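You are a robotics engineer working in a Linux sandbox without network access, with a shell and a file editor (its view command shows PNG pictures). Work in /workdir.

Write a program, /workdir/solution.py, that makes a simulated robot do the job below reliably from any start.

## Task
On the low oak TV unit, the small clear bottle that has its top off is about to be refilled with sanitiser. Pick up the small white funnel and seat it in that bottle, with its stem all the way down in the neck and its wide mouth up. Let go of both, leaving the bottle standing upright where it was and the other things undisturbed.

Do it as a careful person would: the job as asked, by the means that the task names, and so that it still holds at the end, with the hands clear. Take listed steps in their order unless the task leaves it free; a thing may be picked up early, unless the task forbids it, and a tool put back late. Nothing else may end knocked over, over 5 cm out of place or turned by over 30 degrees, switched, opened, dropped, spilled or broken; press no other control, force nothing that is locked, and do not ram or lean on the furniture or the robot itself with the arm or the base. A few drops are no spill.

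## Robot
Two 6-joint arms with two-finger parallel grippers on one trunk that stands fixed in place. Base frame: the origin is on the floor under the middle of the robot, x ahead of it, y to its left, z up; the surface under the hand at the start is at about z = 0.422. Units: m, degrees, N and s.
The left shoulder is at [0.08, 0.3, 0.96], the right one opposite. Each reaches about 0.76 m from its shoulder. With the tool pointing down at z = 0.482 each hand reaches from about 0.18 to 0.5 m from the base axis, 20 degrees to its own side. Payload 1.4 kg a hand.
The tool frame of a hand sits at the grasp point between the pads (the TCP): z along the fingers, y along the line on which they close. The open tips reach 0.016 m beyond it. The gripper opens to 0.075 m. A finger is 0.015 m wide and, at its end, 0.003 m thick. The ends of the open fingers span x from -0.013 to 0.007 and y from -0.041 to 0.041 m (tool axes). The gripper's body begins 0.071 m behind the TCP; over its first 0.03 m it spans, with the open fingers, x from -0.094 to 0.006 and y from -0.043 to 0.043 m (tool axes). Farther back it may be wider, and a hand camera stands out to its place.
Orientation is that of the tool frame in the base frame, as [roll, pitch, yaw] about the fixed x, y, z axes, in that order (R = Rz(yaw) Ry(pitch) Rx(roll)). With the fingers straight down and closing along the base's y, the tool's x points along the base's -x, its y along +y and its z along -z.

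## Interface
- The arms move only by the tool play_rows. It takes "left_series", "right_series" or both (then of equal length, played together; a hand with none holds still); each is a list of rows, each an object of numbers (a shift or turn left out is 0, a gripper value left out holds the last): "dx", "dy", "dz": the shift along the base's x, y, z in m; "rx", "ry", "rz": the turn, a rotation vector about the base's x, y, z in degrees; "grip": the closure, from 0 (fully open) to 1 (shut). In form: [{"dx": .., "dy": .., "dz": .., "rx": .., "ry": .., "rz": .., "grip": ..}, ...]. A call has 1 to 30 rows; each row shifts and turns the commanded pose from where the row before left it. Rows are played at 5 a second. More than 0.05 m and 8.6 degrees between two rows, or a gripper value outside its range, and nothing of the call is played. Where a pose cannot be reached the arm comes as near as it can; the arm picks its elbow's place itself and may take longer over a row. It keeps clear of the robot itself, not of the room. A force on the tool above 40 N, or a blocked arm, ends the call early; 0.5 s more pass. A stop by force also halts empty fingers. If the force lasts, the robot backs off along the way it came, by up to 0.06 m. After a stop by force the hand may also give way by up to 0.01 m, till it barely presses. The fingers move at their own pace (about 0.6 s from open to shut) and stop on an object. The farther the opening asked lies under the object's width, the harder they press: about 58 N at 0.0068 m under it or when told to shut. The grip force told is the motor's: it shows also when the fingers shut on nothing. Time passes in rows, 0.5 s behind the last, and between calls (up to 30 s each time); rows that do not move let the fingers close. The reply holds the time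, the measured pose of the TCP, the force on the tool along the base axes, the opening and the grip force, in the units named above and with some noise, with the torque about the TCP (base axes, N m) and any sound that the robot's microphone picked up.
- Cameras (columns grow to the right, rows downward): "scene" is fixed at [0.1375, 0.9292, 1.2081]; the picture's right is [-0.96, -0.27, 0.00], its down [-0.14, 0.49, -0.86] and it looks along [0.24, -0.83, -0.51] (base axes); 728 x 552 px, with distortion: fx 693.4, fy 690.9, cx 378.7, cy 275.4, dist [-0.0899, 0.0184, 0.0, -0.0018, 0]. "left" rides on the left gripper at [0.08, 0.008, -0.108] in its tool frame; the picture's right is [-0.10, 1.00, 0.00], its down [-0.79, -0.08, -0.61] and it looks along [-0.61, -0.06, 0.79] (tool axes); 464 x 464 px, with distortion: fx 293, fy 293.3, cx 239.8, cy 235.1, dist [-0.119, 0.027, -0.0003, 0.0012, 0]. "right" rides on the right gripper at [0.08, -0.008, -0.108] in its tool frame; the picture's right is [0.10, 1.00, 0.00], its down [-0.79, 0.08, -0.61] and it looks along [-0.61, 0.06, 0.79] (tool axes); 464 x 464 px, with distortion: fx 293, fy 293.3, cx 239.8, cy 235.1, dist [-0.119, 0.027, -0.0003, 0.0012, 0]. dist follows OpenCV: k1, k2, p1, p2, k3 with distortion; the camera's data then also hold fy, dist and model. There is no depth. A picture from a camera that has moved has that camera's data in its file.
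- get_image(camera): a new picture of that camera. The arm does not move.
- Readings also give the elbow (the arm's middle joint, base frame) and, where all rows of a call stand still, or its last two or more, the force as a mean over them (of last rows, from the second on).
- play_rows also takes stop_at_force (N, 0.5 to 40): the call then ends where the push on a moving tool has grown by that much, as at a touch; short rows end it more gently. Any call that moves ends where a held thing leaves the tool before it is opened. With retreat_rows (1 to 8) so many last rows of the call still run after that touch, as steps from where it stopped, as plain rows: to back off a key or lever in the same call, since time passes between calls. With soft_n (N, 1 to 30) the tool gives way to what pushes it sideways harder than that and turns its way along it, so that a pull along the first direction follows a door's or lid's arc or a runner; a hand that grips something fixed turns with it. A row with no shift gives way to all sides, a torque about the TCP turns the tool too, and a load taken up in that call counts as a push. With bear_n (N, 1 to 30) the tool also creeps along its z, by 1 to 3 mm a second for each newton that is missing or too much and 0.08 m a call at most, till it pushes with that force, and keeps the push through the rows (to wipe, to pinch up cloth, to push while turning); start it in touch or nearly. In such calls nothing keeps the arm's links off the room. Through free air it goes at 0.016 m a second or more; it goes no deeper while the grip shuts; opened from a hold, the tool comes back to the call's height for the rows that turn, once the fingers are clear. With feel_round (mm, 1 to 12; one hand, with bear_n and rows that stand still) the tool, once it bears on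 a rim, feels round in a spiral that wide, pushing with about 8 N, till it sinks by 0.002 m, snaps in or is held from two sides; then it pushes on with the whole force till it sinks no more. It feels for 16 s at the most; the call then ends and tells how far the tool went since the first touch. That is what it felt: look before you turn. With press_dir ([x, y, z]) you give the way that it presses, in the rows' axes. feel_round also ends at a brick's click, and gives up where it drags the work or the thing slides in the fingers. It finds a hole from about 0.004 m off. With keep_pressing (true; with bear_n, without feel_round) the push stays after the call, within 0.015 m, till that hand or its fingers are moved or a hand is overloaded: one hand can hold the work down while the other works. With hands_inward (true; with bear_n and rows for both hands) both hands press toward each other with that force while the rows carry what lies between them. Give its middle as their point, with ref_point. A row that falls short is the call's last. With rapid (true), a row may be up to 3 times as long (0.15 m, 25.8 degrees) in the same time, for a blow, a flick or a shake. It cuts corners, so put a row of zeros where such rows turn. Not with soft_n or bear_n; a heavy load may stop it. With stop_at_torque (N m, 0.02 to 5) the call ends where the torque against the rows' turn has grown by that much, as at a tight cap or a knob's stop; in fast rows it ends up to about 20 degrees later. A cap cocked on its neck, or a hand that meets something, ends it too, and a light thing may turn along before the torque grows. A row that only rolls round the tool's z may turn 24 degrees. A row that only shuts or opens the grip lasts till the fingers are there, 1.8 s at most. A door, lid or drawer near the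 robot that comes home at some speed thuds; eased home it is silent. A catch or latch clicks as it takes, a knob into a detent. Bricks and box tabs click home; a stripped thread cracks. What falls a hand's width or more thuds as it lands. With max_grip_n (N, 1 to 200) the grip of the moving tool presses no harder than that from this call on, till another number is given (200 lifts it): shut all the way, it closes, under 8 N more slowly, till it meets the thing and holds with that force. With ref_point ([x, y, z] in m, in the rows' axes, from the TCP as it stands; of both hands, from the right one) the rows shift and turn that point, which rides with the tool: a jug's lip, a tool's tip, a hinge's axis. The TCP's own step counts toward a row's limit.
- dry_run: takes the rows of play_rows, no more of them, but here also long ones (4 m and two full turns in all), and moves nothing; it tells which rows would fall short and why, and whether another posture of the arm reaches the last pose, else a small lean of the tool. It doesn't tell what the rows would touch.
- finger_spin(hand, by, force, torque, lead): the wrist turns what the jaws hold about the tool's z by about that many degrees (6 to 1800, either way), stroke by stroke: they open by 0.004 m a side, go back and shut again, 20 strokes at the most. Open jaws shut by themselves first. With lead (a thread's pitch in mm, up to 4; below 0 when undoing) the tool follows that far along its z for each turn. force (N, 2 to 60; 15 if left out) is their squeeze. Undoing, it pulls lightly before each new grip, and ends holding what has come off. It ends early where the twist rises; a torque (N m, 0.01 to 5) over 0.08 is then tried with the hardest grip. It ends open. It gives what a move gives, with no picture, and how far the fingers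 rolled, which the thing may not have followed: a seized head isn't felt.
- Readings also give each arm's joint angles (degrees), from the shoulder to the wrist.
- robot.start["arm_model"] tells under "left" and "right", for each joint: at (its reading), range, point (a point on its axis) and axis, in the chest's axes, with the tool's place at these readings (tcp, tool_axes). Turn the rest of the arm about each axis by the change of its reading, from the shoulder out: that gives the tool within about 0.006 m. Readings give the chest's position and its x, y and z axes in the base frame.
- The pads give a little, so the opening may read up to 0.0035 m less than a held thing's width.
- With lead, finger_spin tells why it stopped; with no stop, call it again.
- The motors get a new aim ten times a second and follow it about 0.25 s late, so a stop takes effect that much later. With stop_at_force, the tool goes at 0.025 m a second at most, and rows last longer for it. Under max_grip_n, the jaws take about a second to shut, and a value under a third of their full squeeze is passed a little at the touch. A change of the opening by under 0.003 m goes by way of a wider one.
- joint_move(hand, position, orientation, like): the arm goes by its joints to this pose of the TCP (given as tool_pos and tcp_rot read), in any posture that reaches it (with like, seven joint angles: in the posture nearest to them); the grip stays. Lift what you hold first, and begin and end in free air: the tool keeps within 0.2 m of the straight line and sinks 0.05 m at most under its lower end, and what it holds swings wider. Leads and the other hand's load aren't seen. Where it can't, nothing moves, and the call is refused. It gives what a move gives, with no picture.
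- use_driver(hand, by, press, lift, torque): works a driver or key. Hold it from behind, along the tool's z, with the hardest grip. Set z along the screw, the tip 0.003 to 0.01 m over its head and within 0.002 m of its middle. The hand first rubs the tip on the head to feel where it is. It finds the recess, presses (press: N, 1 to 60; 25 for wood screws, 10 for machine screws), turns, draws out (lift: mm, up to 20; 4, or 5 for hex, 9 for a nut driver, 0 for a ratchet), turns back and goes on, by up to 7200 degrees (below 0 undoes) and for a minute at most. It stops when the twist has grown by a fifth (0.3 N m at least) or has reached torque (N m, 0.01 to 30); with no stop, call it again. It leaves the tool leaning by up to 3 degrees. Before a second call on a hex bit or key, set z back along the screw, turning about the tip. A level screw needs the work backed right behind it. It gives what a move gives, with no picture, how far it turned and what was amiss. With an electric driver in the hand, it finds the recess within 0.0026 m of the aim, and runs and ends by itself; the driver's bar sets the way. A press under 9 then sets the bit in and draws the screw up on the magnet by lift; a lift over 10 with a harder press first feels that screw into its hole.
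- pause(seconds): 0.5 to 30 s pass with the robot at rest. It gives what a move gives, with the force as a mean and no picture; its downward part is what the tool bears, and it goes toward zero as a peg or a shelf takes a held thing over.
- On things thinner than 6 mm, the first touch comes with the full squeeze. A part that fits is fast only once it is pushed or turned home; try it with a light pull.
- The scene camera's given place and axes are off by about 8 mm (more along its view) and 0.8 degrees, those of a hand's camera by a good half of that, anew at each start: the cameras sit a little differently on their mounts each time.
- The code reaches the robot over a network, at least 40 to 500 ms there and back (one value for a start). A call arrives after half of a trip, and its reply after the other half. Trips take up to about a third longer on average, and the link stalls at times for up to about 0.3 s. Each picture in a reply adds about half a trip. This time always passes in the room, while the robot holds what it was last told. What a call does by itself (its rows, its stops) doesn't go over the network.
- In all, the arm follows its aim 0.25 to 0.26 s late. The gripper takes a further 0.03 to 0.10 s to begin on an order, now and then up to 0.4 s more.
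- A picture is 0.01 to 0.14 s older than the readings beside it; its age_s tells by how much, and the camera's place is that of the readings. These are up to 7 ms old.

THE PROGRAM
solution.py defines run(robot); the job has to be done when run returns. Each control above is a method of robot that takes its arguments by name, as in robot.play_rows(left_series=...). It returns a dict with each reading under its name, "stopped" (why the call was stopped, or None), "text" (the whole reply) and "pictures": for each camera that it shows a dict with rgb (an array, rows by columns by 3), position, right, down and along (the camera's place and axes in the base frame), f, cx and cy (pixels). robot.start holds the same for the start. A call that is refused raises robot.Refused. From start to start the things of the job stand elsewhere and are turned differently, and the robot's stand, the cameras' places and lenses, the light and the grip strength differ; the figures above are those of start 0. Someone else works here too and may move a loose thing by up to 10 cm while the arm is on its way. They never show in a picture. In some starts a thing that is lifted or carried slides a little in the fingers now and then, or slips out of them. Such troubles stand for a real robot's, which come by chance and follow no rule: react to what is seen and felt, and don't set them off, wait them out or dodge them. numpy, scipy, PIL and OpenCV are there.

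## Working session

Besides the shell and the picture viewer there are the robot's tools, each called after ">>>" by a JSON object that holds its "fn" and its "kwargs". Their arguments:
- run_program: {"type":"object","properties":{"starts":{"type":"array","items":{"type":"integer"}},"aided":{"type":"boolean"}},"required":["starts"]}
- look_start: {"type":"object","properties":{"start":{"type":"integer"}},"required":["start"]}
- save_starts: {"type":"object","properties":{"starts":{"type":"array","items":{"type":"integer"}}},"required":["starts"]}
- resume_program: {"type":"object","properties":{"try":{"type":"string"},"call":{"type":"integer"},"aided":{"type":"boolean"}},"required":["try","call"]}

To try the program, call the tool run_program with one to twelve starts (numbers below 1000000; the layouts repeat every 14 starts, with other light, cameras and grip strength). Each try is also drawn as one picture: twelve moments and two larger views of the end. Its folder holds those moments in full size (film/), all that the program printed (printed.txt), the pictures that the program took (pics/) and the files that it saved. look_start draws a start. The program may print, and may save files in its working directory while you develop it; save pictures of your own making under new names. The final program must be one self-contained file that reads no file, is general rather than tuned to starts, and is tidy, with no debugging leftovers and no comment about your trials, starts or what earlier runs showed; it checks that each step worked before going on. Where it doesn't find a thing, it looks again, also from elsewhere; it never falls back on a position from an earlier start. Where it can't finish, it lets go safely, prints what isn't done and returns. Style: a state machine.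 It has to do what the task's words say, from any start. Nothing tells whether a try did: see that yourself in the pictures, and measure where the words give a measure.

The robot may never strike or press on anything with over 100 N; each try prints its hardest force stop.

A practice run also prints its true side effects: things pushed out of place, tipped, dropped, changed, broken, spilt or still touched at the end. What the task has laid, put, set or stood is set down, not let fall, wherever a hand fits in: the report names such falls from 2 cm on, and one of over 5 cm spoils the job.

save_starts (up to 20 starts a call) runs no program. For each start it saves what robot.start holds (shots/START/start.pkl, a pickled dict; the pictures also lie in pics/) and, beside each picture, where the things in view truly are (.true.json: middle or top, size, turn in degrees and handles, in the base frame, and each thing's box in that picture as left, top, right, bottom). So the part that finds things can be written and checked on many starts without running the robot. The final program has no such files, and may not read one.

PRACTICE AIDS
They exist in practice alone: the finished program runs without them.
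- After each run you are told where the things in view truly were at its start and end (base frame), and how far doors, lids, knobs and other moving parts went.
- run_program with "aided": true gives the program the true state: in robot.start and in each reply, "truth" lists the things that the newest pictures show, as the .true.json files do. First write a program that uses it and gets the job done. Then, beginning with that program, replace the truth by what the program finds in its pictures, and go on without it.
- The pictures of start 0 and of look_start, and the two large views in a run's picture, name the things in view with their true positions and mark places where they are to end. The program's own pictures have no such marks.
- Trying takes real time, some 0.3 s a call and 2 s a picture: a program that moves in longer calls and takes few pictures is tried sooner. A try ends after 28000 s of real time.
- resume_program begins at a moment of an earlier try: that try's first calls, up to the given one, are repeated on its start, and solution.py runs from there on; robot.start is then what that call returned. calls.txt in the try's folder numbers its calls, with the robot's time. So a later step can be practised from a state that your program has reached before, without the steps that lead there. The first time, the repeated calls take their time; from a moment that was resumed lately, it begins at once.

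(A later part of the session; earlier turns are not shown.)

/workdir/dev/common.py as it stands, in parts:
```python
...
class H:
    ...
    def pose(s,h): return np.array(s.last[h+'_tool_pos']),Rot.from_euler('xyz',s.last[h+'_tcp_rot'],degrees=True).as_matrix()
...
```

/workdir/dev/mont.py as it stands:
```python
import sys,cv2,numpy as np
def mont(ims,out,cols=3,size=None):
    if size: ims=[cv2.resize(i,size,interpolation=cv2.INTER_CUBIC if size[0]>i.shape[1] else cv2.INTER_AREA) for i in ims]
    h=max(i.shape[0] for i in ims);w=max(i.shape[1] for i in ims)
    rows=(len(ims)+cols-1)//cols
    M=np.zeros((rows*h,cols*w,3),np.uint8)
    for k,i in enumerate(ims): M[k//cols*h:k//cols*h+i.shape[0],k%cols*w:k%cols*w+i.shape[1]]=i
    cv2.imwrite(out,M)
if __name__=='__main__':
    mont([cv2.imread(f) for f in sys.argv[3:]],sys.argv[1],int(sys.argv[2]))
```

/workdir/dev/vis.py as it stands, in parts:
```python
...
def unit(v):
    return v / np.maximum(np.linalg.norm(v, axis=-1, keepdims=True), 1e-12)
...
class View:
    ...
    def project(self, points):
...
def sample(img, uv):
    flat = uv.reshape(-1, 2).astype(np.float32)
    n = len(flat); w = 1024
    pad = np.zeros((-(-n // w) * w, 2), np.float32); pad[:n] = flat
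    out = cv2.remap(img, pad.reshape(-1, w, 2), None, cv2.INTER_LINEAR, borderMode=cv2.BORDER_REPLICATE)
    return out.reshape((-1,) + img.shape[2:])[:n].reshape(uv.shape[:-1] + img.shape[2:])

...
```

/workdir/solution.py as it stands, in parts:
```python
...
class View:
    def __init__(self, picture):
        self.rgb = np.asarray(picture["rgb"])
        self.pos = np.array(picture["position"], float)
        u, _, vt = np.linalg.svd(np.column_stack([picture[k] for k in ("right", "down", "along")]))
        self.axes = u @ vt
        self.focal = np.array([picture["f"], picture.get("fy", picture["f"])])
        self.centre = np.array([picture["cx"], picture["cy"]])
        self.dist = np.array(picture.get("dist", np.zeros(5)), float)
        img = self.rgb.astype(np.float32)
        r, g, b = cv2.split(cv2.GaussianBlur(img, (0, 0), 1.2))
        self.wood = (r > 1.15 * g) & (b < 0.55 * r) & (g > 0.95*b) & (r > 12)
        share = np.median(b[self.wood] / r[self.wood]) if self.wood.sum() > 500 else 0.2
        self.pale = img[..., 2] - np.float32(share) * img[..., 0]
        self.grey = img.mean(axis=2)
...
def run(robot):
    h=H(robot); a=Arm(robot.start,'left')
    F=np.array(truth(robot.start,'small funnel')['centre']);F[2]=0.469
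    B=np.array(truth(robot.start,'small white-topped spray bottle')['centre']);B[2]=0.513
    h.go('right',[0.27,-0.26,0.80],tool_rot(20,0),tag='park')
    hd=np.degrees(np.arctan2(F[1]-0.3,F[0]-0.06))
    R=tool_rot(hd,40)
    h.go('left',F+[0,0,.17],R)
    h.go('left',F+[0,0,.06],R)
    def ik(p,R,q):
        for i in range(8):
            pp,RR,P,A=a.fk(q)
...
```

```bash
cd /workdir; grep -v '^held' runs/004_start0/printed.txt | cut -c1-110 | sed -n 4,24p; python3 - <<'E'
import pickle,numpy as np,glob,sys
sys.path.insert(0,'dev')
np.set_printoptions(precision=2,suppress=True,linewidth=200,sign=' ')
D=pickle.load(open('runs/004_start0/fr.pkl','rb'))
pm=None
for mode,q,m in D:
    if pm is not None: print(f'{mode:6s}',np.degrees(m-pm),np.degrees(q-m))
    pm=m
import cv2
from mont import mont
f=sorted(glob.glob('runs/004_start0/pics/*_left.png'))[-7:]
mont([cv2.rotate(cv2.imread(x),1) for x in f[:1]+f[2:]],'/tmp/a.png',3)
E
```

```text
 t 115.5 err [-4.5  1.6 -1.6] [ 0.0499  0.6174 -0.3247] F [-0.9, -1.0, 0.0] gap 0.0749 0.1 None []
in tool [35.8668 -2.5891 44.4037] [-0.6269  2.0279]
settle t 117.3 err [0.5757 1.2891 3.9188] [ 0.0256  0.3086 -0.461 ] F [-2.3, 0.9, 3.1] gap 0.0749 0.1 None []
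settle t 118.5 err [4.8514 0.3783 6.4376] [-0.0262 -0.3085 -0.4324] F [-0.7, 1.0, 3.0] gap 0.0749 0.0 None []
settle t 119.7 err [5.6271 0.3674 6.5564] [-0.0591 -0.4029 -0.4324] F [0.2, 0.1, 2.3] gap 0.0749 0.1 None []
in tool [21.0932 -2.6622 31.1214] [-0.6298  1.8687]
settle t 121.3 err [1.7374 1.426  5.3773] [ 0.1446 -0.0505 -0.5683] F [-2.6, 0.6, 4.2] gap 0.0749 0.0 None []
settle t 122.5 err [3.8477 0.3846 5.6983] [-0.0869 -0.7111 -0.5674] F [-1.4, 1.0, 2.3] gap 0.0749 0.1 None []
settle t 123.6 err [ 5.858  -0.5567  5.9192] [-0.0869 -0.7111 -0.5674] F [0.8, -0.2, 1.1] gap 0.0749 0.1 None 
settle t 124.8 err [2.6683 0.4019 3.8401] [ 0.0787 -0.2392 -0.4681] F [1.4, 0.1, 1.0] gap 0.0749 0.1 None []
settle t 126.0 err [-0.0214  0.9605  2.061 ] [ 0.0785 -0.2393 -0.5681] F [-2.8, 1.2, 2.8] gap 0.0749 0.2 None 
in tool [ 3.4149  0.7118 15.6131] [-0.2872  1.9666]
settle t 127.4 err [ 4.9017 -1.0341  7.1151] [-0.1853 -0.9944 -0.467 ] F [-2.3, 1.8, 4.1] gap 0.0749 0.1 None 
settle t 128.6 err [ 3.8248 -0.7288  5.6692] [ 0.0457 -0.3336 -0.4679] F [-0.6, 0.2, 2.8] gap 0.0749 0.0 None 
settle t 129.8 err [ 2.8479 -0.3234  4.3233] [ 0.0457 -0.3336 -0.4679] F [-0.5, 1.1, 1.7] gap 0.0749 0.0 None 
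settle t 130.9 err [1.971  0.1819 3.0773] [ 0.0457 -0.3336 -0.4679] F [0.4, -0.1, -0.2] gap 0.0749 0.1 None []
settle t 132.1 err [1.094  0.5872 1.8314] [ 0.0457 -0.3336 -0.4679] F [0.0, 0.4, -0.2] gap 0.0749 0.1 None []
in tool [-4.9874  1.2413  4.3362] [-1.3966  2.5579]
settle t 133.3 err [-0.2329  0.0391  1.4459] [ 0.046  -0.3335 -0.3679] F [-1.7, 0.8, 2.6] gap 0.0749 0.1 None 
settle t 134.5 err [-1.4599  0.2909  1.0604] [ 0.0789 -0.2391 -0.3681] F [-2.2, 0.9, 1.9] gap 0.0749 0.1 None 
settle t 135.7 err [ 0.1131 -0.3573  1.8749] [ 0.046  -0.3335 -0.3679] F [-1.5, 0.4, 1.9] gap 0.0749 0.1 None 
slow   [ 0.03  0.79  1.41  2.59  0.3  -1.26] [ 0.1   0.61  0.04  0.25  0.03 -0.38]
slow   [ 0.13 -0.37  0.28 -1.81  0.07  0.12] [ 0.22 -1.1   0.31 -0.68  0.05  0.58]
slow   [-0.38  0.01 -1.63 -0.48 -0.4   0.47] [ 0.04  0.05 -0.16 -0.39  0.07  0.32]
slow   [ 0.24  0.04  2.77  2.19 -0.04 -0.05] [ 0.12 -0.11 -0.03  0.51  0.13  0.38]
slow   [ 0.06 -0.05 -2.13 -0.22 -0.06 -0.18] [ 0.13 -0.04 -0.49 -0.2  -0.13 -0.12]
slow   [-0.16  0.54  1.64 -0.88 -0.06 -0.21] [ 0.09  0.91  0.27 -0.63  0.02  0.11]
slow   [-0.02 -0.11 -0.96  1.17 -0.69  0.14] [ 0.22 -0.63 -0.4   0.12  0.02  0.58]
slow   [-0.38  0.12  0.58 -1.71  0.85 -0.29] [ 0.09  0.73  0.21 -0.51  0.46 -0.26]
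slow   [ 0.22 -0.38 -0.51  1.29 -0.54 -0.3 ] [ 0.12 -0.94 -0.29  0.2  -0.29  0.02]
slow   [-0.03 -0.1  -1.02 -0.37 -0.23  0.83] [ 0.22 -0.69 -0.35 -0.2   0.07  0.43]
slow   [-0.13  0.82  0.24 -1.76  0.37  0.43] [ 0.15  0.73  0.23 -0.16  0.36  0.51]
slow   [ 0.2   0.04  0.71  0.85  0.25  0.32] [ 0.18  0.72 -0.07  0.15  0.09  0.33]
slow   [ 0.37 -0.06  0.68  0.18 -0.05 -0.17] [ 0.32 -0.7   0.02  0.23 -0.04  0.08]
slow   [-0.24 -0.01  0.09  1.62 -0.7  -0.1 ] [ 0.03  0.13 -0.21  0.17 -0.17  0.07]
slow   [ 0.2   0.09 -2.08 -0.    1.18  0.07] [ 0.34  0.74 -0.22 -0.07  0.39  0.46]
fast   [-0.36  0.25  1.94 -0.09 -0.74 -1.07] [-0.08  0.51  0.47 -0.13  0.13  0.08]
fast   [ 0.28 -0.04 -1.04 -0.52 -0.05  1.09] [ 0.29  0.4  -0.36 -0.62  0.1   0.38]
fast   [-0.45 -0.03  0.33 -1.5   0.22 -1.43] [-0.02 -0.15  0.36 -0.96  0.43 -0.02]
fast   [ 0.35 -0.05  0.87 -0.53  0.54  0.03] [ 0.35 -0.76  0.43 -0.29  0.14  0.05]
fast   [-0.2  -0.02  0.2   1.13 -1.02  0.06] [ 0.13 -0.98  0.33  0.36 -0.01  0.34]
fast   [ 0.48 -0.46 -1.8  -0.74  0.47  0.62] [ 0.19 -1.13 -0.4   0.12  0.17  0.34]
fast   [ 0.07  0.03  0.05  0.12  0.65  0.05] [ 0.05 -0.16  0.04  0.45 -0.01  0.43]
fast   [ 0.01 -0.01  0.77  0.44 -0.01 -0.38] [ 0.18 -0.72  0.07  0.66  0.06 -0.16]
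fast   [-0.28  0.03 -0.56  0.84 -0.68  0.86] [-0.09  0.87 -0.9   0.65 -0.12  0.35]
fast   [-0.25 -0.08 -0.31 -0.01 -0.23 -0.04] [-0.23 -0.68 -0.48  0.05 -0.18  0.14]
fast   [ 0.33 -0.81  2.27 -1.96  0.02 -0.21] [ 0.37 -0.59 -0.39 -0.13  0.01 -0.2 ]
fast   [-0.19  0.41  0.35  0.14 -0.17  0.4 ] [ 0.11  1.55 -1.01  0.63 -0.03  0.27]
fast   [ 0.23 -0.1  -1.29  2.5  -0.04 -0.91] [ 0.27  0.26 -1.    0.59  0.1  -0.18]
fast   [-0.01  0.11  0.12 -0.03  0.83  0.54] [ 0.28  1.05 -0.16  0.5   0.49  0.41]
fast   [-0.   -0.16 -1.08 -0.67 -0.04 -0.77] [ 0.26 -0.49 -0.65  0.13  0.11  0.02]
fast   [-0.26  0.44  0.63 -0.16 -0.91  0.33] [ 0.06  1.06 -0.02 -0.04 -0.02  0.41]
dither [ 0.03 -1.61  1.51  0.09 -0.41  0.72] [ 0.15  0.2  -0.27 -0.15  0.01  0.18]
dither [ 0.39  1.54 -2.01 -1.83  1.28 -1.07] [ 0.22  0.16 -0.25  0.3   0.07  0.09]
dither [-0.29  0.19  2.04  0.18 -0.44  0.99] [ 0.1   0.01 -0.36 -0.29  0.16  0.2 ]
dither [-0.56 -0.7  -2.74  2.15 -0.88 -0.82] [ 0.27  0.07 -0.32 -0.09  0.22  0.31]
dither [ 0.64  0.1   2.42  0.05  1.82 -0.54] [ 0.32  0.22 -0.19 -0.    0.06  0.32]
dither [-0.56 -0.96  0.05 -0.27 -0.93  0.13] [ 0.08 -0.02 -0.37 -0.21  0.15  0.26]
dither [ 0.37  0.53 -0.51 -0.82  0.03  1.14] [ 0.31  0.19 -0.33 -0.01  0.14  0.37]
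dither [-0.4   1.   -1.62  1.21  0.05  0.31] [ 0.13 -0.03 -0.26  0.03  0.06  0.46]
dither [ 0.06  1.15  2.13 -0.87  0.57 -0.65] [ 0.16 -0.03 -0.57 -0.28  0.13  0.35]
dither [ 0.32 -0.29 -2.03  0.63 -0.73 -0.53] [ 0.31  0.12 -0.74  0.37 -0.    0.32]
dither [ 0.31 -0.41  0.74 -1.15  0.78 -0.37] [ 0.34  0.13 -0.22  0.03  0.21  0.21]
dither [-0.14  0.15  0.93 -0.17  0.03  0.5 ] [ 0.19  0.   -0.21 -0.16  0.02 -0.02]
dither [-0.27 -1.13 -0.99 -0.57 -0.86 -0.71] [ 0.11  0.02  0.01 -0.34  0.1   0.24]
dither [ 0.21  1.3  -0.73  1.24  0.89  1.98] [ 0.29  0.03 -0.46  0.54  0.03  0.22]
dither [ 0.11 -1.62  2.77  1.45 -0.85 -0.53] [ 0.28  0.36 -0.71  0.07  0.25  0.29]
dither [ 0.05  0.46 -0.4  -1.37 -0.33 -0.05] [ 0.31  0.05 -0.66  0.45  0.16  0.37]
```

View /tmp/a.png

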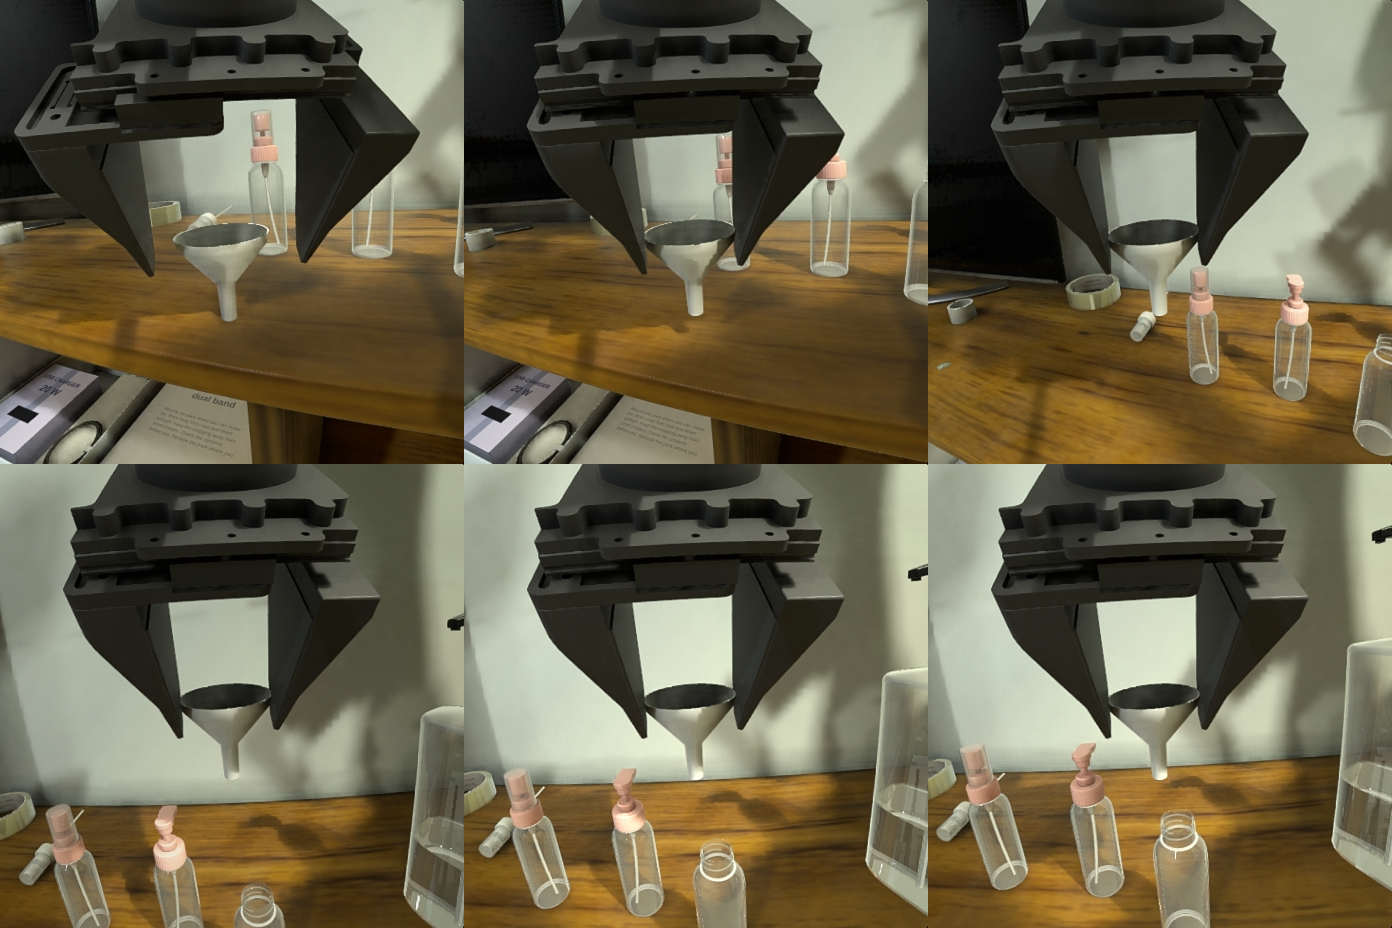

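```bash
cd /workdir
cat > /tmp/t.py <<'E'
import sys;sys.path.insert(0,'/workdir/dev')
from vis import *
import pickle
np.set_printoptions(precision=1,suppress=True,linewidth=200)
V=[]
for s in range(14):
  d=pickle.load(open(f'shots/{s}/start.pkl','rb'))
  for h in('left','right'):
    v=View(d['pictures'][h])
    p=np.array(d[h+'_tool_pos']);R=Rotation.from_euler('xyz',d[h+'_tcp_rot'],degrees=True).as_matrix()
    v.pos=(v.pos-p)@R; v.axes=R.T@v.axes; V.append(v)
print(V[0].pos*1000,V[1].pos*1000,V[6].pos*1000,V[9].pos*1000, [v.focal[0] for v in V[::2]])
g=.0375
# inner edge: (x, z) on the pad plane; outer edge: (t, z) on the plane x=7
inner=np.array([(-8,15),(-13,9),(-20,0),(-28,-9),(-38,-19),(-48,-28)],float)
outer=np.array([(4,13),(6,5),(9,-5),(13,-15),(17,-25),(22,-35)],float)
def pts(inner,outer):
    P=[];N=[];I=[]
    for sg in(1,-1):
        for k,C in enumerate((np.c_[inner[:,0],0*inner[:,0],inner[:,1]],np.c_[7+0*outer[:,0],outer])):
            C=(C/1000+[0,g,0])*[1,sg,1]
            for i in range(len(C)-1):
                for f in(.17,.5,.83):
                    P.append(C[i]+f*(C[i+1]-C[i]));N.append(C[i+1]-C[i]);I.append((sg,k,i,f))
    return np.array(P),unit(np.array(N)),np.array(I)
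X=[np.zeros(3) for v in V]
for it,rng in enumerate((10,8,5,4,3,2,2,2,2,2)):
    P,T,I=pts(inner,outer);RES=[];W=[]
    for j,v in enumerate(V):
        Q=P+X[j];N=unit(np.cross(T,Q-v.pos));N*=np.sign(N[:,1]*I[:,0]*(2*I[:,1]-1))[:,None]
        uv=v.project(Q);n=(v.project(Q+1e-4*N)-uv)/1e-4;sc=np.linalg.norm(n,axis=1);n=unit(n)
        off=np.arange(-rng-.5,rng+.51,.25)
        pr=sample(cv2.GaussianBlur(v.rgb.astype(np.float32),(0,0),.7),uv[:,None]+n[:,None]*off[:,None])
        G=np.linalg.norm(pr[:,4:]-pr[:,:-4],axis=2);o=off[2:-2]
        k=G.argmax(1);res=o[k]/sc;w=np.clip(G.max(1)/15,0,1)**2
        x=np.zeros(3)
        for _ in range(8):
            ww=w/(1+((res-N@x)*sc/(.3*rng))**2)
            x=np.linalg.solve(N.T@(N*ww[:,None])+1e-2*np.eye(3),N.T@(ww*res)-1e-2*X[j])
        X[j]=X[j]+x;RES.append((res-N@x,N));W.append(ww)
    m=np.mean(X,0);X=[x-m for x in X]
    for k,C in enumerate((inner,outer)):
        A=[];b=[]
        for (r,N),w in zip(RES,W):
            for (sg,kk,i,f),rr,nn,ww in zip(I,r,N,w):
                if kk==k:
                    a=np.zeros(len(C));a[int(i)]=1-f;a[int(i)+1]=f
                    A.append(a*(nn[0] if k==0 else nn[1]*sg)*ww**.5);b.append((rr+nn@m)*ww**.5)
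        C[:,0]+=1000*np.linalg.lstsq(np.array(A),np.array(b),rcond=None)[0]
    print(m*1000,np.median(np.abs([r for r,N in RES]))*1e6)
print(inner.tolist(),outer.tolist());print((np.array(X)*1000).T)
from mont import mont
ims=[];P,T,I=pts(inner,outer)
for j in(0,3,11,16):
    v=V[j];im=cv2.resize((255*(v.rgb/255.)**.6).astype(np.uint8)[160:320,60:420,::-1],None,fx=2,fy=2,interpolation=cv2.INTER_CUBIC)
    for q in list(P)+[np.array([.007,s*g,.016]) for s in(1,-1)]: cv2.circle(im,tuple(map(int,(v.project(q+X[j])-[60,160])*2+1)),1,(0,255,0),-1)
    ims.append(im)
mont(ims,'/tmp/a.png',2)
E
python3 /tmp/t.py
```

```text
[  79.7    8.2 -107.8] [  79.9   -7.9 -106.4] [  81.5    8.2 -106.7] [  80.    -7.4 -106.4] [np.float64(293.0), np.float64(293.0), np.float64(293.0), np.float64(293.0), np.float64(293.0), np.float64(293.0), np.float64(293.0), np.float64(293.0), np.float64(293.0), np.float64(293.0), np.float64(293.0), np.float64(293.0), np.float64(293.0), np.float64(293.0)]
[ 0.9  0.3 -5.3] 608.275320949158
[-0.2  0.3  0.6] 309.47315997748774
[-0.   0.2 -0.2] 225.35930967525627
[ 0.   0.2 -0.2] 202.1953955227289
[-0.   0.2 -0.1] 190.51842433287226
[-0.   0.1 -0.2] 161.2456904657113
[ 0.   0.1 -0.1] 153.40396999916825
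[ 0.1  0.1 -0.1] 146.68264357267137
[ 0.   0.  -0.2] 160.03568561061797
[ 0.   0.  -0.1] 161.19099439243402
[[-4.242985291767131, 15.0], [-9.692393512920688, 9.0], [-16.925084709463178, 0.0], [-22.963763701220984, -9.0], [-29.22077046197857, -19.0], [-35.24759115202945, -28.0]] [[4.467675551147355, 13.0], [5.9517569411360345, 5.0], [7.5392270809598285, -5.0], [10.718263637405043, -15.0], [15.04718984345124, -25.0], [19.06943788969474, -35.0]]
[[ -1.1  -2.6   2.1  -5.1  -1.5  -5.    6.9   0.1   0.7   1.    0.6   2.4  -0.9  -1.4  -0.9  -1.   -0.1   2.8  -1.1   2.1   1.8  -3.8   3.7  -6.9  -0.1   6.1   3.   -1.6]
 [ -1.2   0.1   0.7   1.4  -1.5  -1.4   0.5  -1.1  -2.2   2.1   1.8   3.8   0.5   2.1  -2.5  -6.    0.9  -2.7  -1.1   0.5  -0.3   1.5   1.3   1.1   0.5   0.6   1.4  -0.8]
 [  5.    4.3  -2.6   6.2  -2.    3.9  -0.2  -0.3   0.8   3.7  -1.4  -5.6   0.4  -3.   -6.6   2.4  11.9  -3.5   0.9   1.6  -5.7  -1.1   0.5   1.   -5.4  -1.4 -10.2   6.3]]
```

View /tmp/a.png

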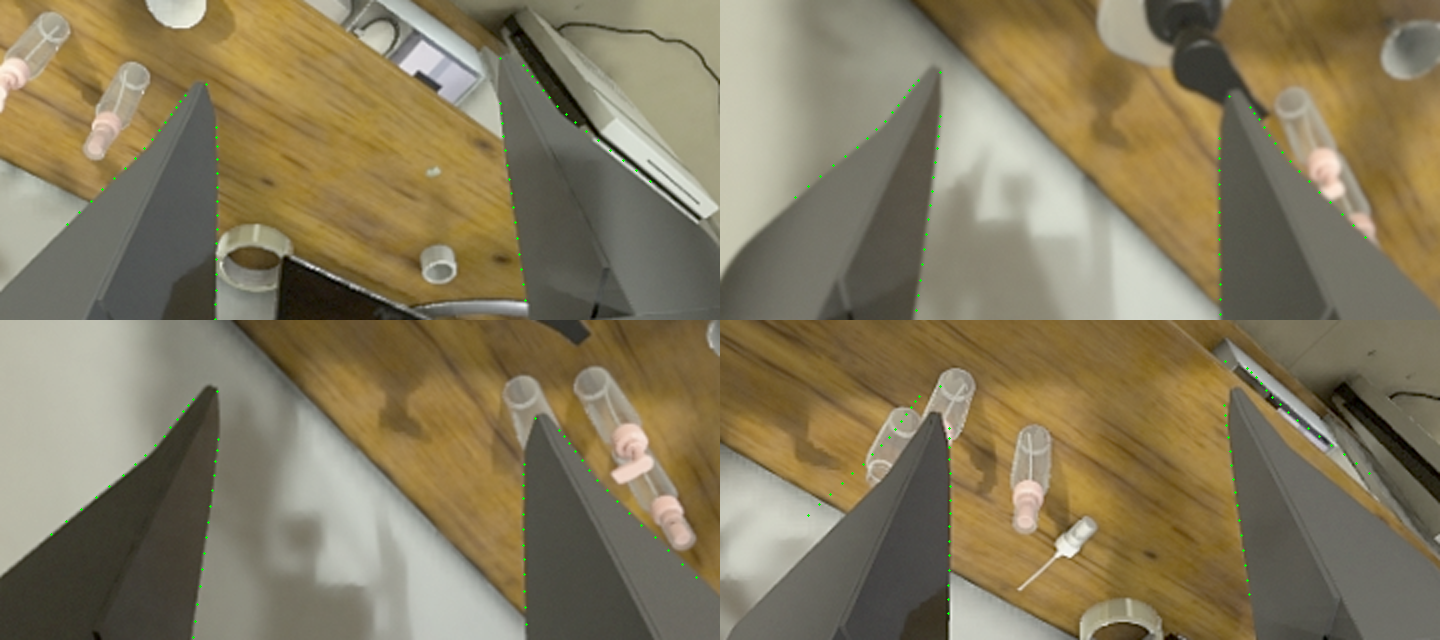

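```bash
cd /workdir; mkdir -p src; cat > src/a_head.py <<'E'
"""Seat the small white funnel in the open clear bottle on the TV unit.

The funnel is gripped across its rim. Funnel, bottle and fingers are located by
fitting their outlines to the pictures, and the last centimetres of each move
are steered by what the hand's own camera sees. Lengths are in metres.
"""
from collections import namedtuple
from itertools import product

import cv2
import numpy as np
from scipy.spatial.transform import Rotation

UP = np.array([0.0, 0.0, 1.0])
LEVEL = np.array([1.0, 1.0, 0.0])
TABLE_Z = 0.422
TABLE_AREA = ((0.20, -0.42), (0.80, 0.40))  # the part of the room that is searched
FUNNEL_HEIGHT, FUNNEL_RADIUS = 0.047, 0.023
BOTTLE_HEIGHT = 0.091
SEAT = 0.021  # height of a seated funnel's rim over the neck
OPEN_GAP = 0.075

Pose = namedtuple("Pose", "pos axis")  # middle of a round thing's mouth, and the way it faces


# ---------------------------------------------------------------- geometry

def unit(v):
    return v / np.maximum(np.linalg.norm(v, axis=-1, keepdims=True), 1e-12)


def length(v):
    return np.linalg.norm(v, axis=-1)


def dot(a, b):
    return np.sum(a * b, axis=-1)


def turn(vector):
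    return Rotation.from_rotvec(vector).as_matrix()


def turn_onto(a, b):
    """The smallest rotation vector that takes direction a to direction b."""
    cross = np.cross(a, b)
    return unit(cross) * np.arctan2(length(cross), a @ b)


def degrees_between(a, b):
    return np.degrees(length(turn_onto(a, b)))


def bearing(angle):
    return np.stack([np.cos(angle), np.sin(angle), np.zeros_like(angle)], -1)


def frame_along(axis):
    """Axes whose z is the given one and whose y is level."""
    y = np.cross(UP, axis)
    y = unit(y) if length(y) > 1e-6 else np.array([0.0, 1.0, 0.0])
    return np.column_stack([np.cross(y, axis), y, axis])


def at_height(pos, z):
    return pos * LEVEL + UP * z


def lattice(*axes):
    return np.stack(np.meshgrid(*axes, indexing="ij"), -1).reshape(-1, len(axes))


def along_lines(corners, count):
    """Evenly spread points on a chain of lines, and the chain's direction at each."""
    corners = np.asarray(corners, float)
    sides = np.diff(corners, axis=0)
    shares = (np.arange(count) + 0.5) / count
    points = corners[:-1, None] + sides[:, None] * shares[:, None]
    return points.reshape(-1, corners.shape[1]), np.repeat(unit(sides), count, axis=0)
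E
cat > src/b_vision.py <<'E'


# ---------------------------------------------------------------- pictures

def sample(image, pixels):
    """The image's values at the given places, interpolated."""
    flat = pixels.reshape(-1, 2)
    padded = np.zeros((len(flat) // 1024 * 1024 + 1024, 2), np.float32)
    padded[:len(flat)] = flat
    values = cv2.remap(image, padded.reshape(-1, 1024, 2), None, cv2.INTER_LINEAR,
                       borderMode=cv2.BORDER_REPLICATE)
    values = values.reshape((-1,) + image.shape[2:])[:len(flat)]
    return values.reshape(pixels.shape[:-1] + image.shape[2:])


class View:
    """A picture with its camera, and the channels that the searches work on."""

    def __init__(self, picture):
        self.pos = np.array(picture["position"], float)
        u, _, vt = np.linalg.svd(np.column_stack([picture[k] for k in ("right", "down", "along")]))
        self.axes = u @ vt
        self.focal = np.array([picture["f"], picture.get("fy", picture["f"])], float)
        self.centre = np.array([picture["cx"], picture["cy"]], float)
        self.dist = np.array(picture.get("dist", np.zeros(5)), float)

        self.rgb = cv2.GaussianBlur(np.asarray(picture["rgb"], np.float32), (0, 0), 0.6)
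        red, green, blue = cv2.split(cv2.GaussianBlur(self.rgb, (0, 0), 1.0) + 1.0)
        brown = (red > 1.2 * green) & (blue < 0.55 * red) & (red > 15)
        share = float(np.median(blue[brown] / red[brown])) if brown.sum() > 500 else 0.2
        self.wood_red = float(np.median(red[brown])) if brown.sum() > 500 else 100.0
        # Oak in any shade is near zero in this channel; white and clear plastic stand out.
        self.pale = self.rgb[..., 2] - share * self.rgb[..., 0]
        self.paleness = (blue / red - share) / (1 - share)
        self.wood = ((self.paleness < 0.22) & (red > 1.05 * green) & (red > 10)).astype(np.float32)
        self.free = np.zeros_like(self.wood)  # where the picture shows the room
        self.free[2:-2, 2:-2] = 1

    def project(self, points):
        local = (points - self.pos) @ self.axes
        flat = np.clip(local[..., :2] / np.maximum(local[..., 2:], 1e-3), -2, 2)
        x, y = flat[..., 0], flat[..., 1]
        r2 = x * x + y * y
        k1, k2, p1, p2, k3 = self.dist
        bounded = np.minimum(r2, 2.0)
        gain = 1 + bounded * (k1 + bounded * (k2 + bounded * k3))
        u = x * gain + 2 * p1 * x * y + p2 * (r2 + 2 * x * x)
        v = y * gain + p1 * (r2 + 2 * y * y) + 2 * p2 * x * y
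        return np.stack([u, v], -1) * self.focal + self.centre

    def at(self, image, points):
        return sample(image, self.project(points))

    def shows(self, points):
        return self.at(self.free, points) > 0.99

    def pixel_size(self, point):
        return length(point - self.pos) / self.focal[0]

    def blank(self, points):
        """Mark the part of the picture that a convex body covers."""
        hull = cv2.convexHull(np.round(self.project(points)).astype(np.int32))
        cv2.fillConvexPoly(self.free, hull, 0)


# ---------------------------------------------------------------- shapes

class Shape:
    """A body of revolution: radius and height in mm, from its foot up to its mouth at zero.

    Each ring is (radius, height, kind, arc): a bright "line" or a "step" that is bright on
    its outside, on the "near" or "far" half of the body or "all" round it.
    """

    def __init__(self, profile, rings=()):
        self.profile = np.array(profile, float) / 1000
        self.rings = [(r / 1000, z / 1000, kind, arc) for r, z, kind, arc in rings]
        self.height = -self.profile[0, 1]

    def covers(self, pose, eye, points, margin=0.0):
        """Whether the lines of sight to the points pass through the body."""
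        sight = unit(points - eye)
        nearest = dot(pose.pos - pose.axis * self.height / 2 - eye, sight)
        steps = nearest[:, None] + np.linspace(-0.6, 0.6, 90) * self.height
        offset = eye + sight[:, None] * steps[..., None] - pose.pos
        z = offset @ pose.axis
        radius = np.interp(z, self.profile[:, 1], self.profile[:, 0] + margin, left=0, right=0)
        return (dot(offset, offset) - z * z < radius * radius - 1e-12).any(axis=1)

    def _contour(self, reach, rise, step):
        """Rows of (radius, height, angle, tangent's r and z, normal's r and z) on the contour."""
        chain = np.vstack([[0, self.profile[0, 1]], self.profile, [0, 0]])
        sides = np.diff(chain, axis=0)
        normals = unit(sides[:, ::-1] * [1, -1])
        rows = []
        for i, (r, z) in enumerate(self.profile):
            angles = self._angles(r, step)
            faces = [n[0] * (reach * np.cos(angles) - r) + n[1] * (rise - z) for n in normals[i:i + 2]]
            between = unit(normals[i] + normals[i + 1])
            rows += [(r, z, a, 0, 0, *between) for a in angles[faces[0] * faces[1] < 0]]
        for start, side, normal in zip(self.profile[:-1], sides[1:], normals[1:]):
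            for r, z in along_lines([start, start + side], max(1, round(length(side) / step)))[0]:
                cosine = (r - normal[1] * (rise - z) / normal[0]) / max(reach, 1e-6)
                if abs(cosine) < 1:
                    rows += [(r, z, sign * np.arccos(cosine), *side, *normal) for sign in (1, -1)]
        return rows

    @staticmethod
    def _angles(radius, step):
        count = max(10, int(2 * np.pi * radius / step))
        return (np.arange(count) + 0.5) * 2 * np.pi / count

    def edges(self, pose, eye, step):
        """Points on the edges seen from the eye, the way to each one's dark side, and its kind."""
        frame = frame_along(pose.axis)
        local = (eye - pose.pos) @ frame
        rows = self._contour(np.hypot(local[0], local[1]), local[2], step)
        kinds = ["outline"] * len(rows)
        for r, z, kind, arc in self.rings:
            angles = self._angles(r, step)
            keep = {"all": angles >= 0, "near": np.cos(angles) > 0.3, "far": np.cos(angles) < -0.3}[arc]
            rows += [(r, z, a, 0, 0, -1, 0) for a in angles[keep]]
            kinds += [kind] * int(keep.sum())
        r, z, angle, tangent_r, tangent_z, normal_r, normal_z = np.array(rows).T[..., None]
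        radial = bearing(angle[:, 0] + np.arctan2(local[1], local[0])) @ frame.T
        points = pose.pos + radial * r + pose.axis * z
        tangents = np.where(tangent_z == 0, np.cross(pose.axis, radial),
                            radial * tangent_r + pose.axis * tangent_z)
        outward = unit(np.cross(tangents, points - eye))
        outward *= np.sign(dot(outward, radial * normal_r + pose.axis * normal_z))[:, None]
        kinds = np.array(kinds)
        keep = (kinds != "outline") | ~self.covers(pose, eye, points + 0.0004 * outward)
        if local[2] < 0.12 * length(local):
            keep &= kinds != "step"
        return points[keep], outward[keep], kinds[keep]


FUNNEL = Shape([(3.6, -47), (4.3, -26), (22, -4), (23, 0)], [(22.2, 0, "step", "near")])
BOTTLE = Shape([(14, -91), (15.5, -88), (15.5, -24), (14, -18), (10, -14.5), (9.5, -14), (9.5, 0)],
               [(10.3, -14, "line", "all"), (14.5, -88, "line", "far")])


def strengths(view, points, outward, kinds, offsets):
    """How plainly each edge shows at each offset (in pixels), and the pixels to a metre there."""
    pixels = view.project(points)
    across = (view.project(points + 1e-4 * outward) - pixels) / 1e-4
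    scale, across = length(across), unit(across)
    places = pixels[:, None] + across[:, None] * offsets[:, None]
    half = np.where(kinds == "line", np.maximum(1.5, 0.0013 * scale), 0.7)[:, None, None] * across[:, None]
    inner, middle, outer = (sample(view.pale, places + k * half) for k in (-1, 0, 1))
    step = inner - outer
    against_other = sample(view.wood, pixels + 4 * across)[:, None] < 0.5
    step = np.where((kinds == "outline")[:, None] & against_other, np.abs(step), step)
    return np.where((kinds == "line")[:, None], middle - (inner + outer) / 2, step), scale


def peaks(strength, offsets, reach):
    """Offset and height of the best peak in each row, near ones preferred."""
    inner = strength[:, 1:-1]
    is_peak = (inner >= strength[:, :-2]) & (inner >= strength[:, 2:])
    best = np.argmax(inner * is_peak * np.exp(-0.5 * (offsets[1:-1] / reach) ** 2), axis=1)
    row = np.arange(len(best))
    a, b, c = (strength[row, best + k] for k in range(3))
    fine = np.clip(0.5 * (a - c) / np.minimum(a - 2 * b + c, -1e-6), -1, 1) * (offsets[1] - offsets[0])
    return offsets[best + 1] + fine, np.maximum(b, 0) * is_peak[row, best]


def robust_solve(jacobian, misses, weights, spread, prior, prior_sd):
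    """Least squares that discounts misses beyond the spread and is drawn toward a prior."""
    x = np.zeros(jacobian.shape[1])
    stiffness = (0.5 / np.asarray(prior_sd)) ** 2
    for widening in (3, 2, 1, 1, 1):
        w = weights / (1 + ((misses - jacobian @ x) / (spread * widening)) ** 2)
        x = np.linalg.solve(jacobian.T @ (jacobian * w[:, None]) + np.diag(stiffness),
                            jacobian.T @ (w * misses) + stiffness * prior)
    return x


def fit(view, shape, guess, shift_sd=0.02, tilt_sd=5.0, hidden_by=None, reaches=(6, 4, 3, 2, 1.5, 1.5)):
    """Refine a pose on the picture's edges. Gives it with the share of edges that agree."""
    pose = guess
    step = max(0.0012, 1.5 * view.pixel_size(guess.pos))
    for reach in reaches:
        points, outward, kinds = shape.edges(pose, view.pos, step)
        keep = view.shows(points)
        if hidden_by is not None:
            keep &= ~FUNNEL.covers(hidden_by, view.pos, points, margin=0.0015)
        if keep.mean() < 0.3:
            return guess, 0.0
        points, outward, kinds = points[keep], outward[keep], kinds[keep]
        offsets = np.arange(-reach - 0.5, reach + 0.51, 0.5)
        strength, scale = strengths(view, points, outward, kinds, offsets)
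        misses, heights = peaks(strength, offsets, reach)
        weights = np.clip(heights / max(np.median(heights), 4.0), 0, 1) ** 2
        tilt_axes = frame_along(pose.axis)[:, :2]
        jacobian = np.column_stack([outward, np.cross(points - pose.pos, outward) @ tilt_axes]) * scale[:, None]
        prior = np.r_[guess.pos - pose.pos, turn_onto(pose.axis, guess.axis) @ tilt_axes]
        x = robust_solve(jacobian, misses, weights, reach / 4, prior, [shift_sd] * 3 + [np.radians(tilt_sd)] * 2)
        pose = Pose(pose.pos + x[:3], turn(tilt_axes @ x[3:]) @ pose.axis)
    agree = (np.abs(misses - jacobian @ x) < 0.8) & (heights > 3)
    return pose, float(agree.mean())


def match(view, shape, pose, shifts, on_wood=True, hidden_by=None):
    """How well the shape fits the picture at each shift from the pose, from 0 to 1."""
    pixel = view.pixel_size(pose.pos)
    points, outward, kinds = shape.edges(pose, view.pos, max(0.003, 2.5 * pixel))
    half = outward * max(0.0016, 1.5 * pixel)
    places = points + shifts[:, None]
    seen = view.shows(places)
    if hidden_by is not None:
        seen &= ~FUNNEL.covers(hidden_by, view.pos, points, margin=0.002)
    inner, middle, outer = (view.at(view.pale, places + k * half) for k in (-1, 0, 1))
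    step = inner - outer if on_wood else np.abs(inner - outer)
    strength = np.where(kinds == "line", 2 * middle - inner - outer, step)
    clear = np.tanh(strength / (4 + 0.5 * np.abs(np.minimum(inner, outer)) * on_wood + 0.1 * view.wood_red))
    weights = np.where(kinds == "outline", 1.0, 0.4) * seen
    return dot(clear, weights) / np.maximum(weights.sum(axis=1), 0.6 * np.sum(kinds == "outline"))
E
cat > src/c_scan.py <<'E'


# ---------------------------------------------------------------- finding things

LYING = np.arctan2(FUNNEL_RADIUS - FUNNEL.profile[0, 0], FUNNEL_HEIGHT)  # slope of a lying funnel's axis
STANDING = Pose(UP * (TABLE_Z + FUNNEL_HEIGHT), UP)
UPSIDE_DOWN = Pose(UP * TABLE_Z, -UP)
BOTTLE_STANDING = Pose(UP * (TABLE_Z + BOTTLE_HEIGHT), UP)


def lying(angle):
    return Pose(UP * (TABLE_Z + FUNNEL_RADIUS * np.cos(LYING)),
                bearing(angle) * np.cos(LYING) + UP * np.sin(LYING))


def scan(view, shape, stances, area=TABLE_AREA, least=0.55):
    """The places on the table where the shape may be in one of the stances, best first."""
    step = max(0.002, 1.6 * view.pixel_size(np.r_[np.mean(area, axis=0), TABLE_Z]))
    places = lattice(*(np.arange(lo, hi, step) for lo, hi in zip(*area)), [0.0])
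    ring = bearing(np.arange(8) * np.pi / 4) * 0.04
    found = []
    for stance in stances:
        middles = places + stance.pos - stance.axis * shape.height / 4
        likely = view.shows(middles) & (view.at(view.wood, middles) < 0.5)
        likely[likely] = view.at(view.wood, at_height(middles[likely], TABLE_Z + 0.01)[:, None] + ring).mean(1) > 0.3
        kept = places[likely]
        _, tiles = np.unique(np.floor(kept[:, :2] / (12 * step)) @ [1000, 1], return_inverse=True)
        for tile in range(tiles.max(initial=-1) + 1):
            group = kept[tiles == tile]
            middle = group.mean(axis=0)
            scores = match(view, shape, Pose(stance.pos + middle, stance.axis), group - middle)
            if scores.max() > least:
                found.append((scores.max(), Pose(stance.pos + group[scores.argmax()], stance.axis)))
    best = []
    for score, pose in sorted(found, key=lambda f: -f[0]):
        if all(length((pose.pos - other.pos) * LEVEL) > 0.028 for _, other in best):
            best.append((score, pose))
    return best
E
cat > dev/build.py <<'E'
import glob,sys
src=''.join(open(f).read() for f in sorted(glob.glob('/workdir/src/*.py')))
open('/workdir/dev/core.py','w').write(src)
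if len(sys.argv)>1:
    open('/workdir/solution.py','w').write(src+''.join('\n\n'+open(f).read() for f in sys.argv[1:] if f!='final'))
E
python3 dev/build.py
cat > dev/util.py <<'E'
import sys,pickle,json,time;sys.path.insert(0,'/workdir/dev')
from core import *
from mont import mont
np.set_printoptions(precision=1,suppress=True,linewidth=220)
FN,BN='small funnel','small white-topped spray bottle'
def load(s):
    d=pickle.load(open(f'/workdir/shots/{s}/start.pkl','rb'));T={}
    for c in('scene','left','right'):
        for t in json.load(open(f'/workdir/shots/{s}/pics/000_{c}.true.json'))['things']:T[t['name']]=t
    return d,T
def draw(view,items,size=450,half=None,flip=False,gamma=.7):
    UV=[]
    for shape,pose in items:
        P,N,K=shape.edges(pose,view.pos,.0025);UV.append((view.project(P),K))
    a=np.vstack([u for u,k in UV]);c=(a.min(0)+a.max(0))/2
    half=half or np.abs(a-c).max()*1.25;k=size/2/half*(-1 if flip else 1)
    M=np.array([[k,0,size/2-k*c[0]],[0,k,size/2-k*c[1]]])
    im=cv2.warpAffine((255*(view.rgb/255)**gamma).astype(np.uint8)[...,::-1].copy(),M,(size,size),flags=cv2.INTER_CUBIC)
    for uv,K in UV:
        for u,kk in zip((uv-c)*k+size/2,K): cv2.circle(im,tuple(int(x*16) for x in u),16,(0,255,0) if kk=='outline' else (0,0,255),-1,cv2.LINE_AA,4)
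    return im
E
cat > /tmp/t.py <<'E'
import sys;sys.path.insert(0,'/workdir/dev')
from util import *
for s in range(14):
    d,T=load(s)
    for c in('scene','left','right'):
        t0=time.time();v=View(d['pictures'][c]);o=f'{s:2d} {c[0]}'
        for sh,st in((FUNNEL,STANDING),(BOTTLE,BOTTLE_STANDING)):
            for sc,p in scan(v,sh,[st]):
                dd,n=min((length(np.array(t['centre'][:2])-p.pos[:2]),n) for n,t in T.items() if 'bottle' in n or n==FN)
                tag={FN:'F',BN:'B'}.get(n,'P' if 'large' in n else 'k') if dd<.045 else '?'
                p2,q=fit(v,sh,p,reaches=(3,2,1.5,1.5))
                o+=f' {tag}{sc*100:.0f}/{q*100:.0f}'
            o+=' |'
        print(o,f'{time.time()-t0:.1f}')
E
python3 /tmp/t.py
```

```text
 0 s F85/80 | B83/95 k79/81 k78/80 ?62/53 | 0.8
 0 l F76/74 | B95/95 k85/86 k82/79 | 0.4
 0 r F75/74 | B89/96 k79/81 | 0.8
 1 s F79/75 | B92/94 k82/87 k82/83 | 0.6
 1 l F72/75 | B92/93 k82/85 k79/85 | 0.5
 1 r F64/67 | B89/84 k80/79 ?57/52 k56/47 | 0.7
 2 s F85/86 | k75/74 k73/76 | 1.0
 2 l F80/73 | k80/74 B66/83 k64/78 | 0.5
 2 r F75/71 | B88/92 k68/56 | 0.7
 3 s F88/88 | B91/81 k85/73 k78/72 | 1.4
 3 l F82/73 | B85/92 k81/79 | 0.6
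 3 r F70/73 | B82/94 k68/56 | 0.6
 4 s F73/74 | B90/90 k82/79 ?78/80 | 0.9
 4 l F73/76 | B92/98 k81/67 | 0.4
 4 r F78/76 | B89/94 k77/80 ?76/77 P60/66 | 0.6
 5 s F73/70 | B85/83 k72/59 k71/73 | 1.2
 5 l F73/73 | B78/77 k70/78 k56/74 | 0.5
 5 r F58/76 | k80/79 k72/49 k67/59 B67/61 | 0.6
 6 s F67/74 | B87/92 k77/71 k73/78 | 1.0
 6 l F72/74 | B91/87 k81/83 k64/59 | 0.5
 6 r F74/68 | B84/89 k79/80 k75/53 | 0.6
 7 s F82/73 | B89/87 k82/73 k73/72 | 1.1
 7 l F73/74 | B94/95 k81/84 k77/76 ?58/46 | 0.3
 7 r F81/69 | B91/89 k80/79 k78/74 ?57/41 | 0.7
 8 s F72/84 | B90/91 | 1.2
 8 l F77/73 | k85/80 k65/69 B61/60 | 0.6
 8 r F70/67 | B93/98 | 0.6
 9 s F83/80 | B81/85 k73/76 ?70/78 | 1.1
 9 l F76/74 | B91/93 k82/77 | 0.3
 9 r | B89/97 k84/82 ?83/83 ?60/54 | 0.5
10 s F83/74 | B85/88 | 0.9
10 l F77/74 | k81/76 k74/83 | 0.5
10 r F79/71 ?61/38 ?55/32 | B90/94 k79/84 ?70/63 k69/81 P60/34 | 0.5
11 s F80/73 | B90/90 k79/80 k77/77 ?63/43 | 0.9
11 l F71/72 | k81/84 k81/86 k55/51 | 0.6
11 r F59/67 | B86/88 k83/85 k76/65 ?55/57 | 0.4
12 s F87/84 | B91/93 k67/65 | 1.0
12 l F69/74 | B92/88 k79/80 k78/77 | 0.5
12 r F65/70 | k82/88 B70/88 ?57/29 | 0.6
13 s F90/78 | k80/68 B80/80 ?76/65 | 1.3
13 l F77/72 | ?80/78 k76/71 ?58/45 | 0.5
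13 r F82/74 | B94/96 k80/88 | 0.6
```

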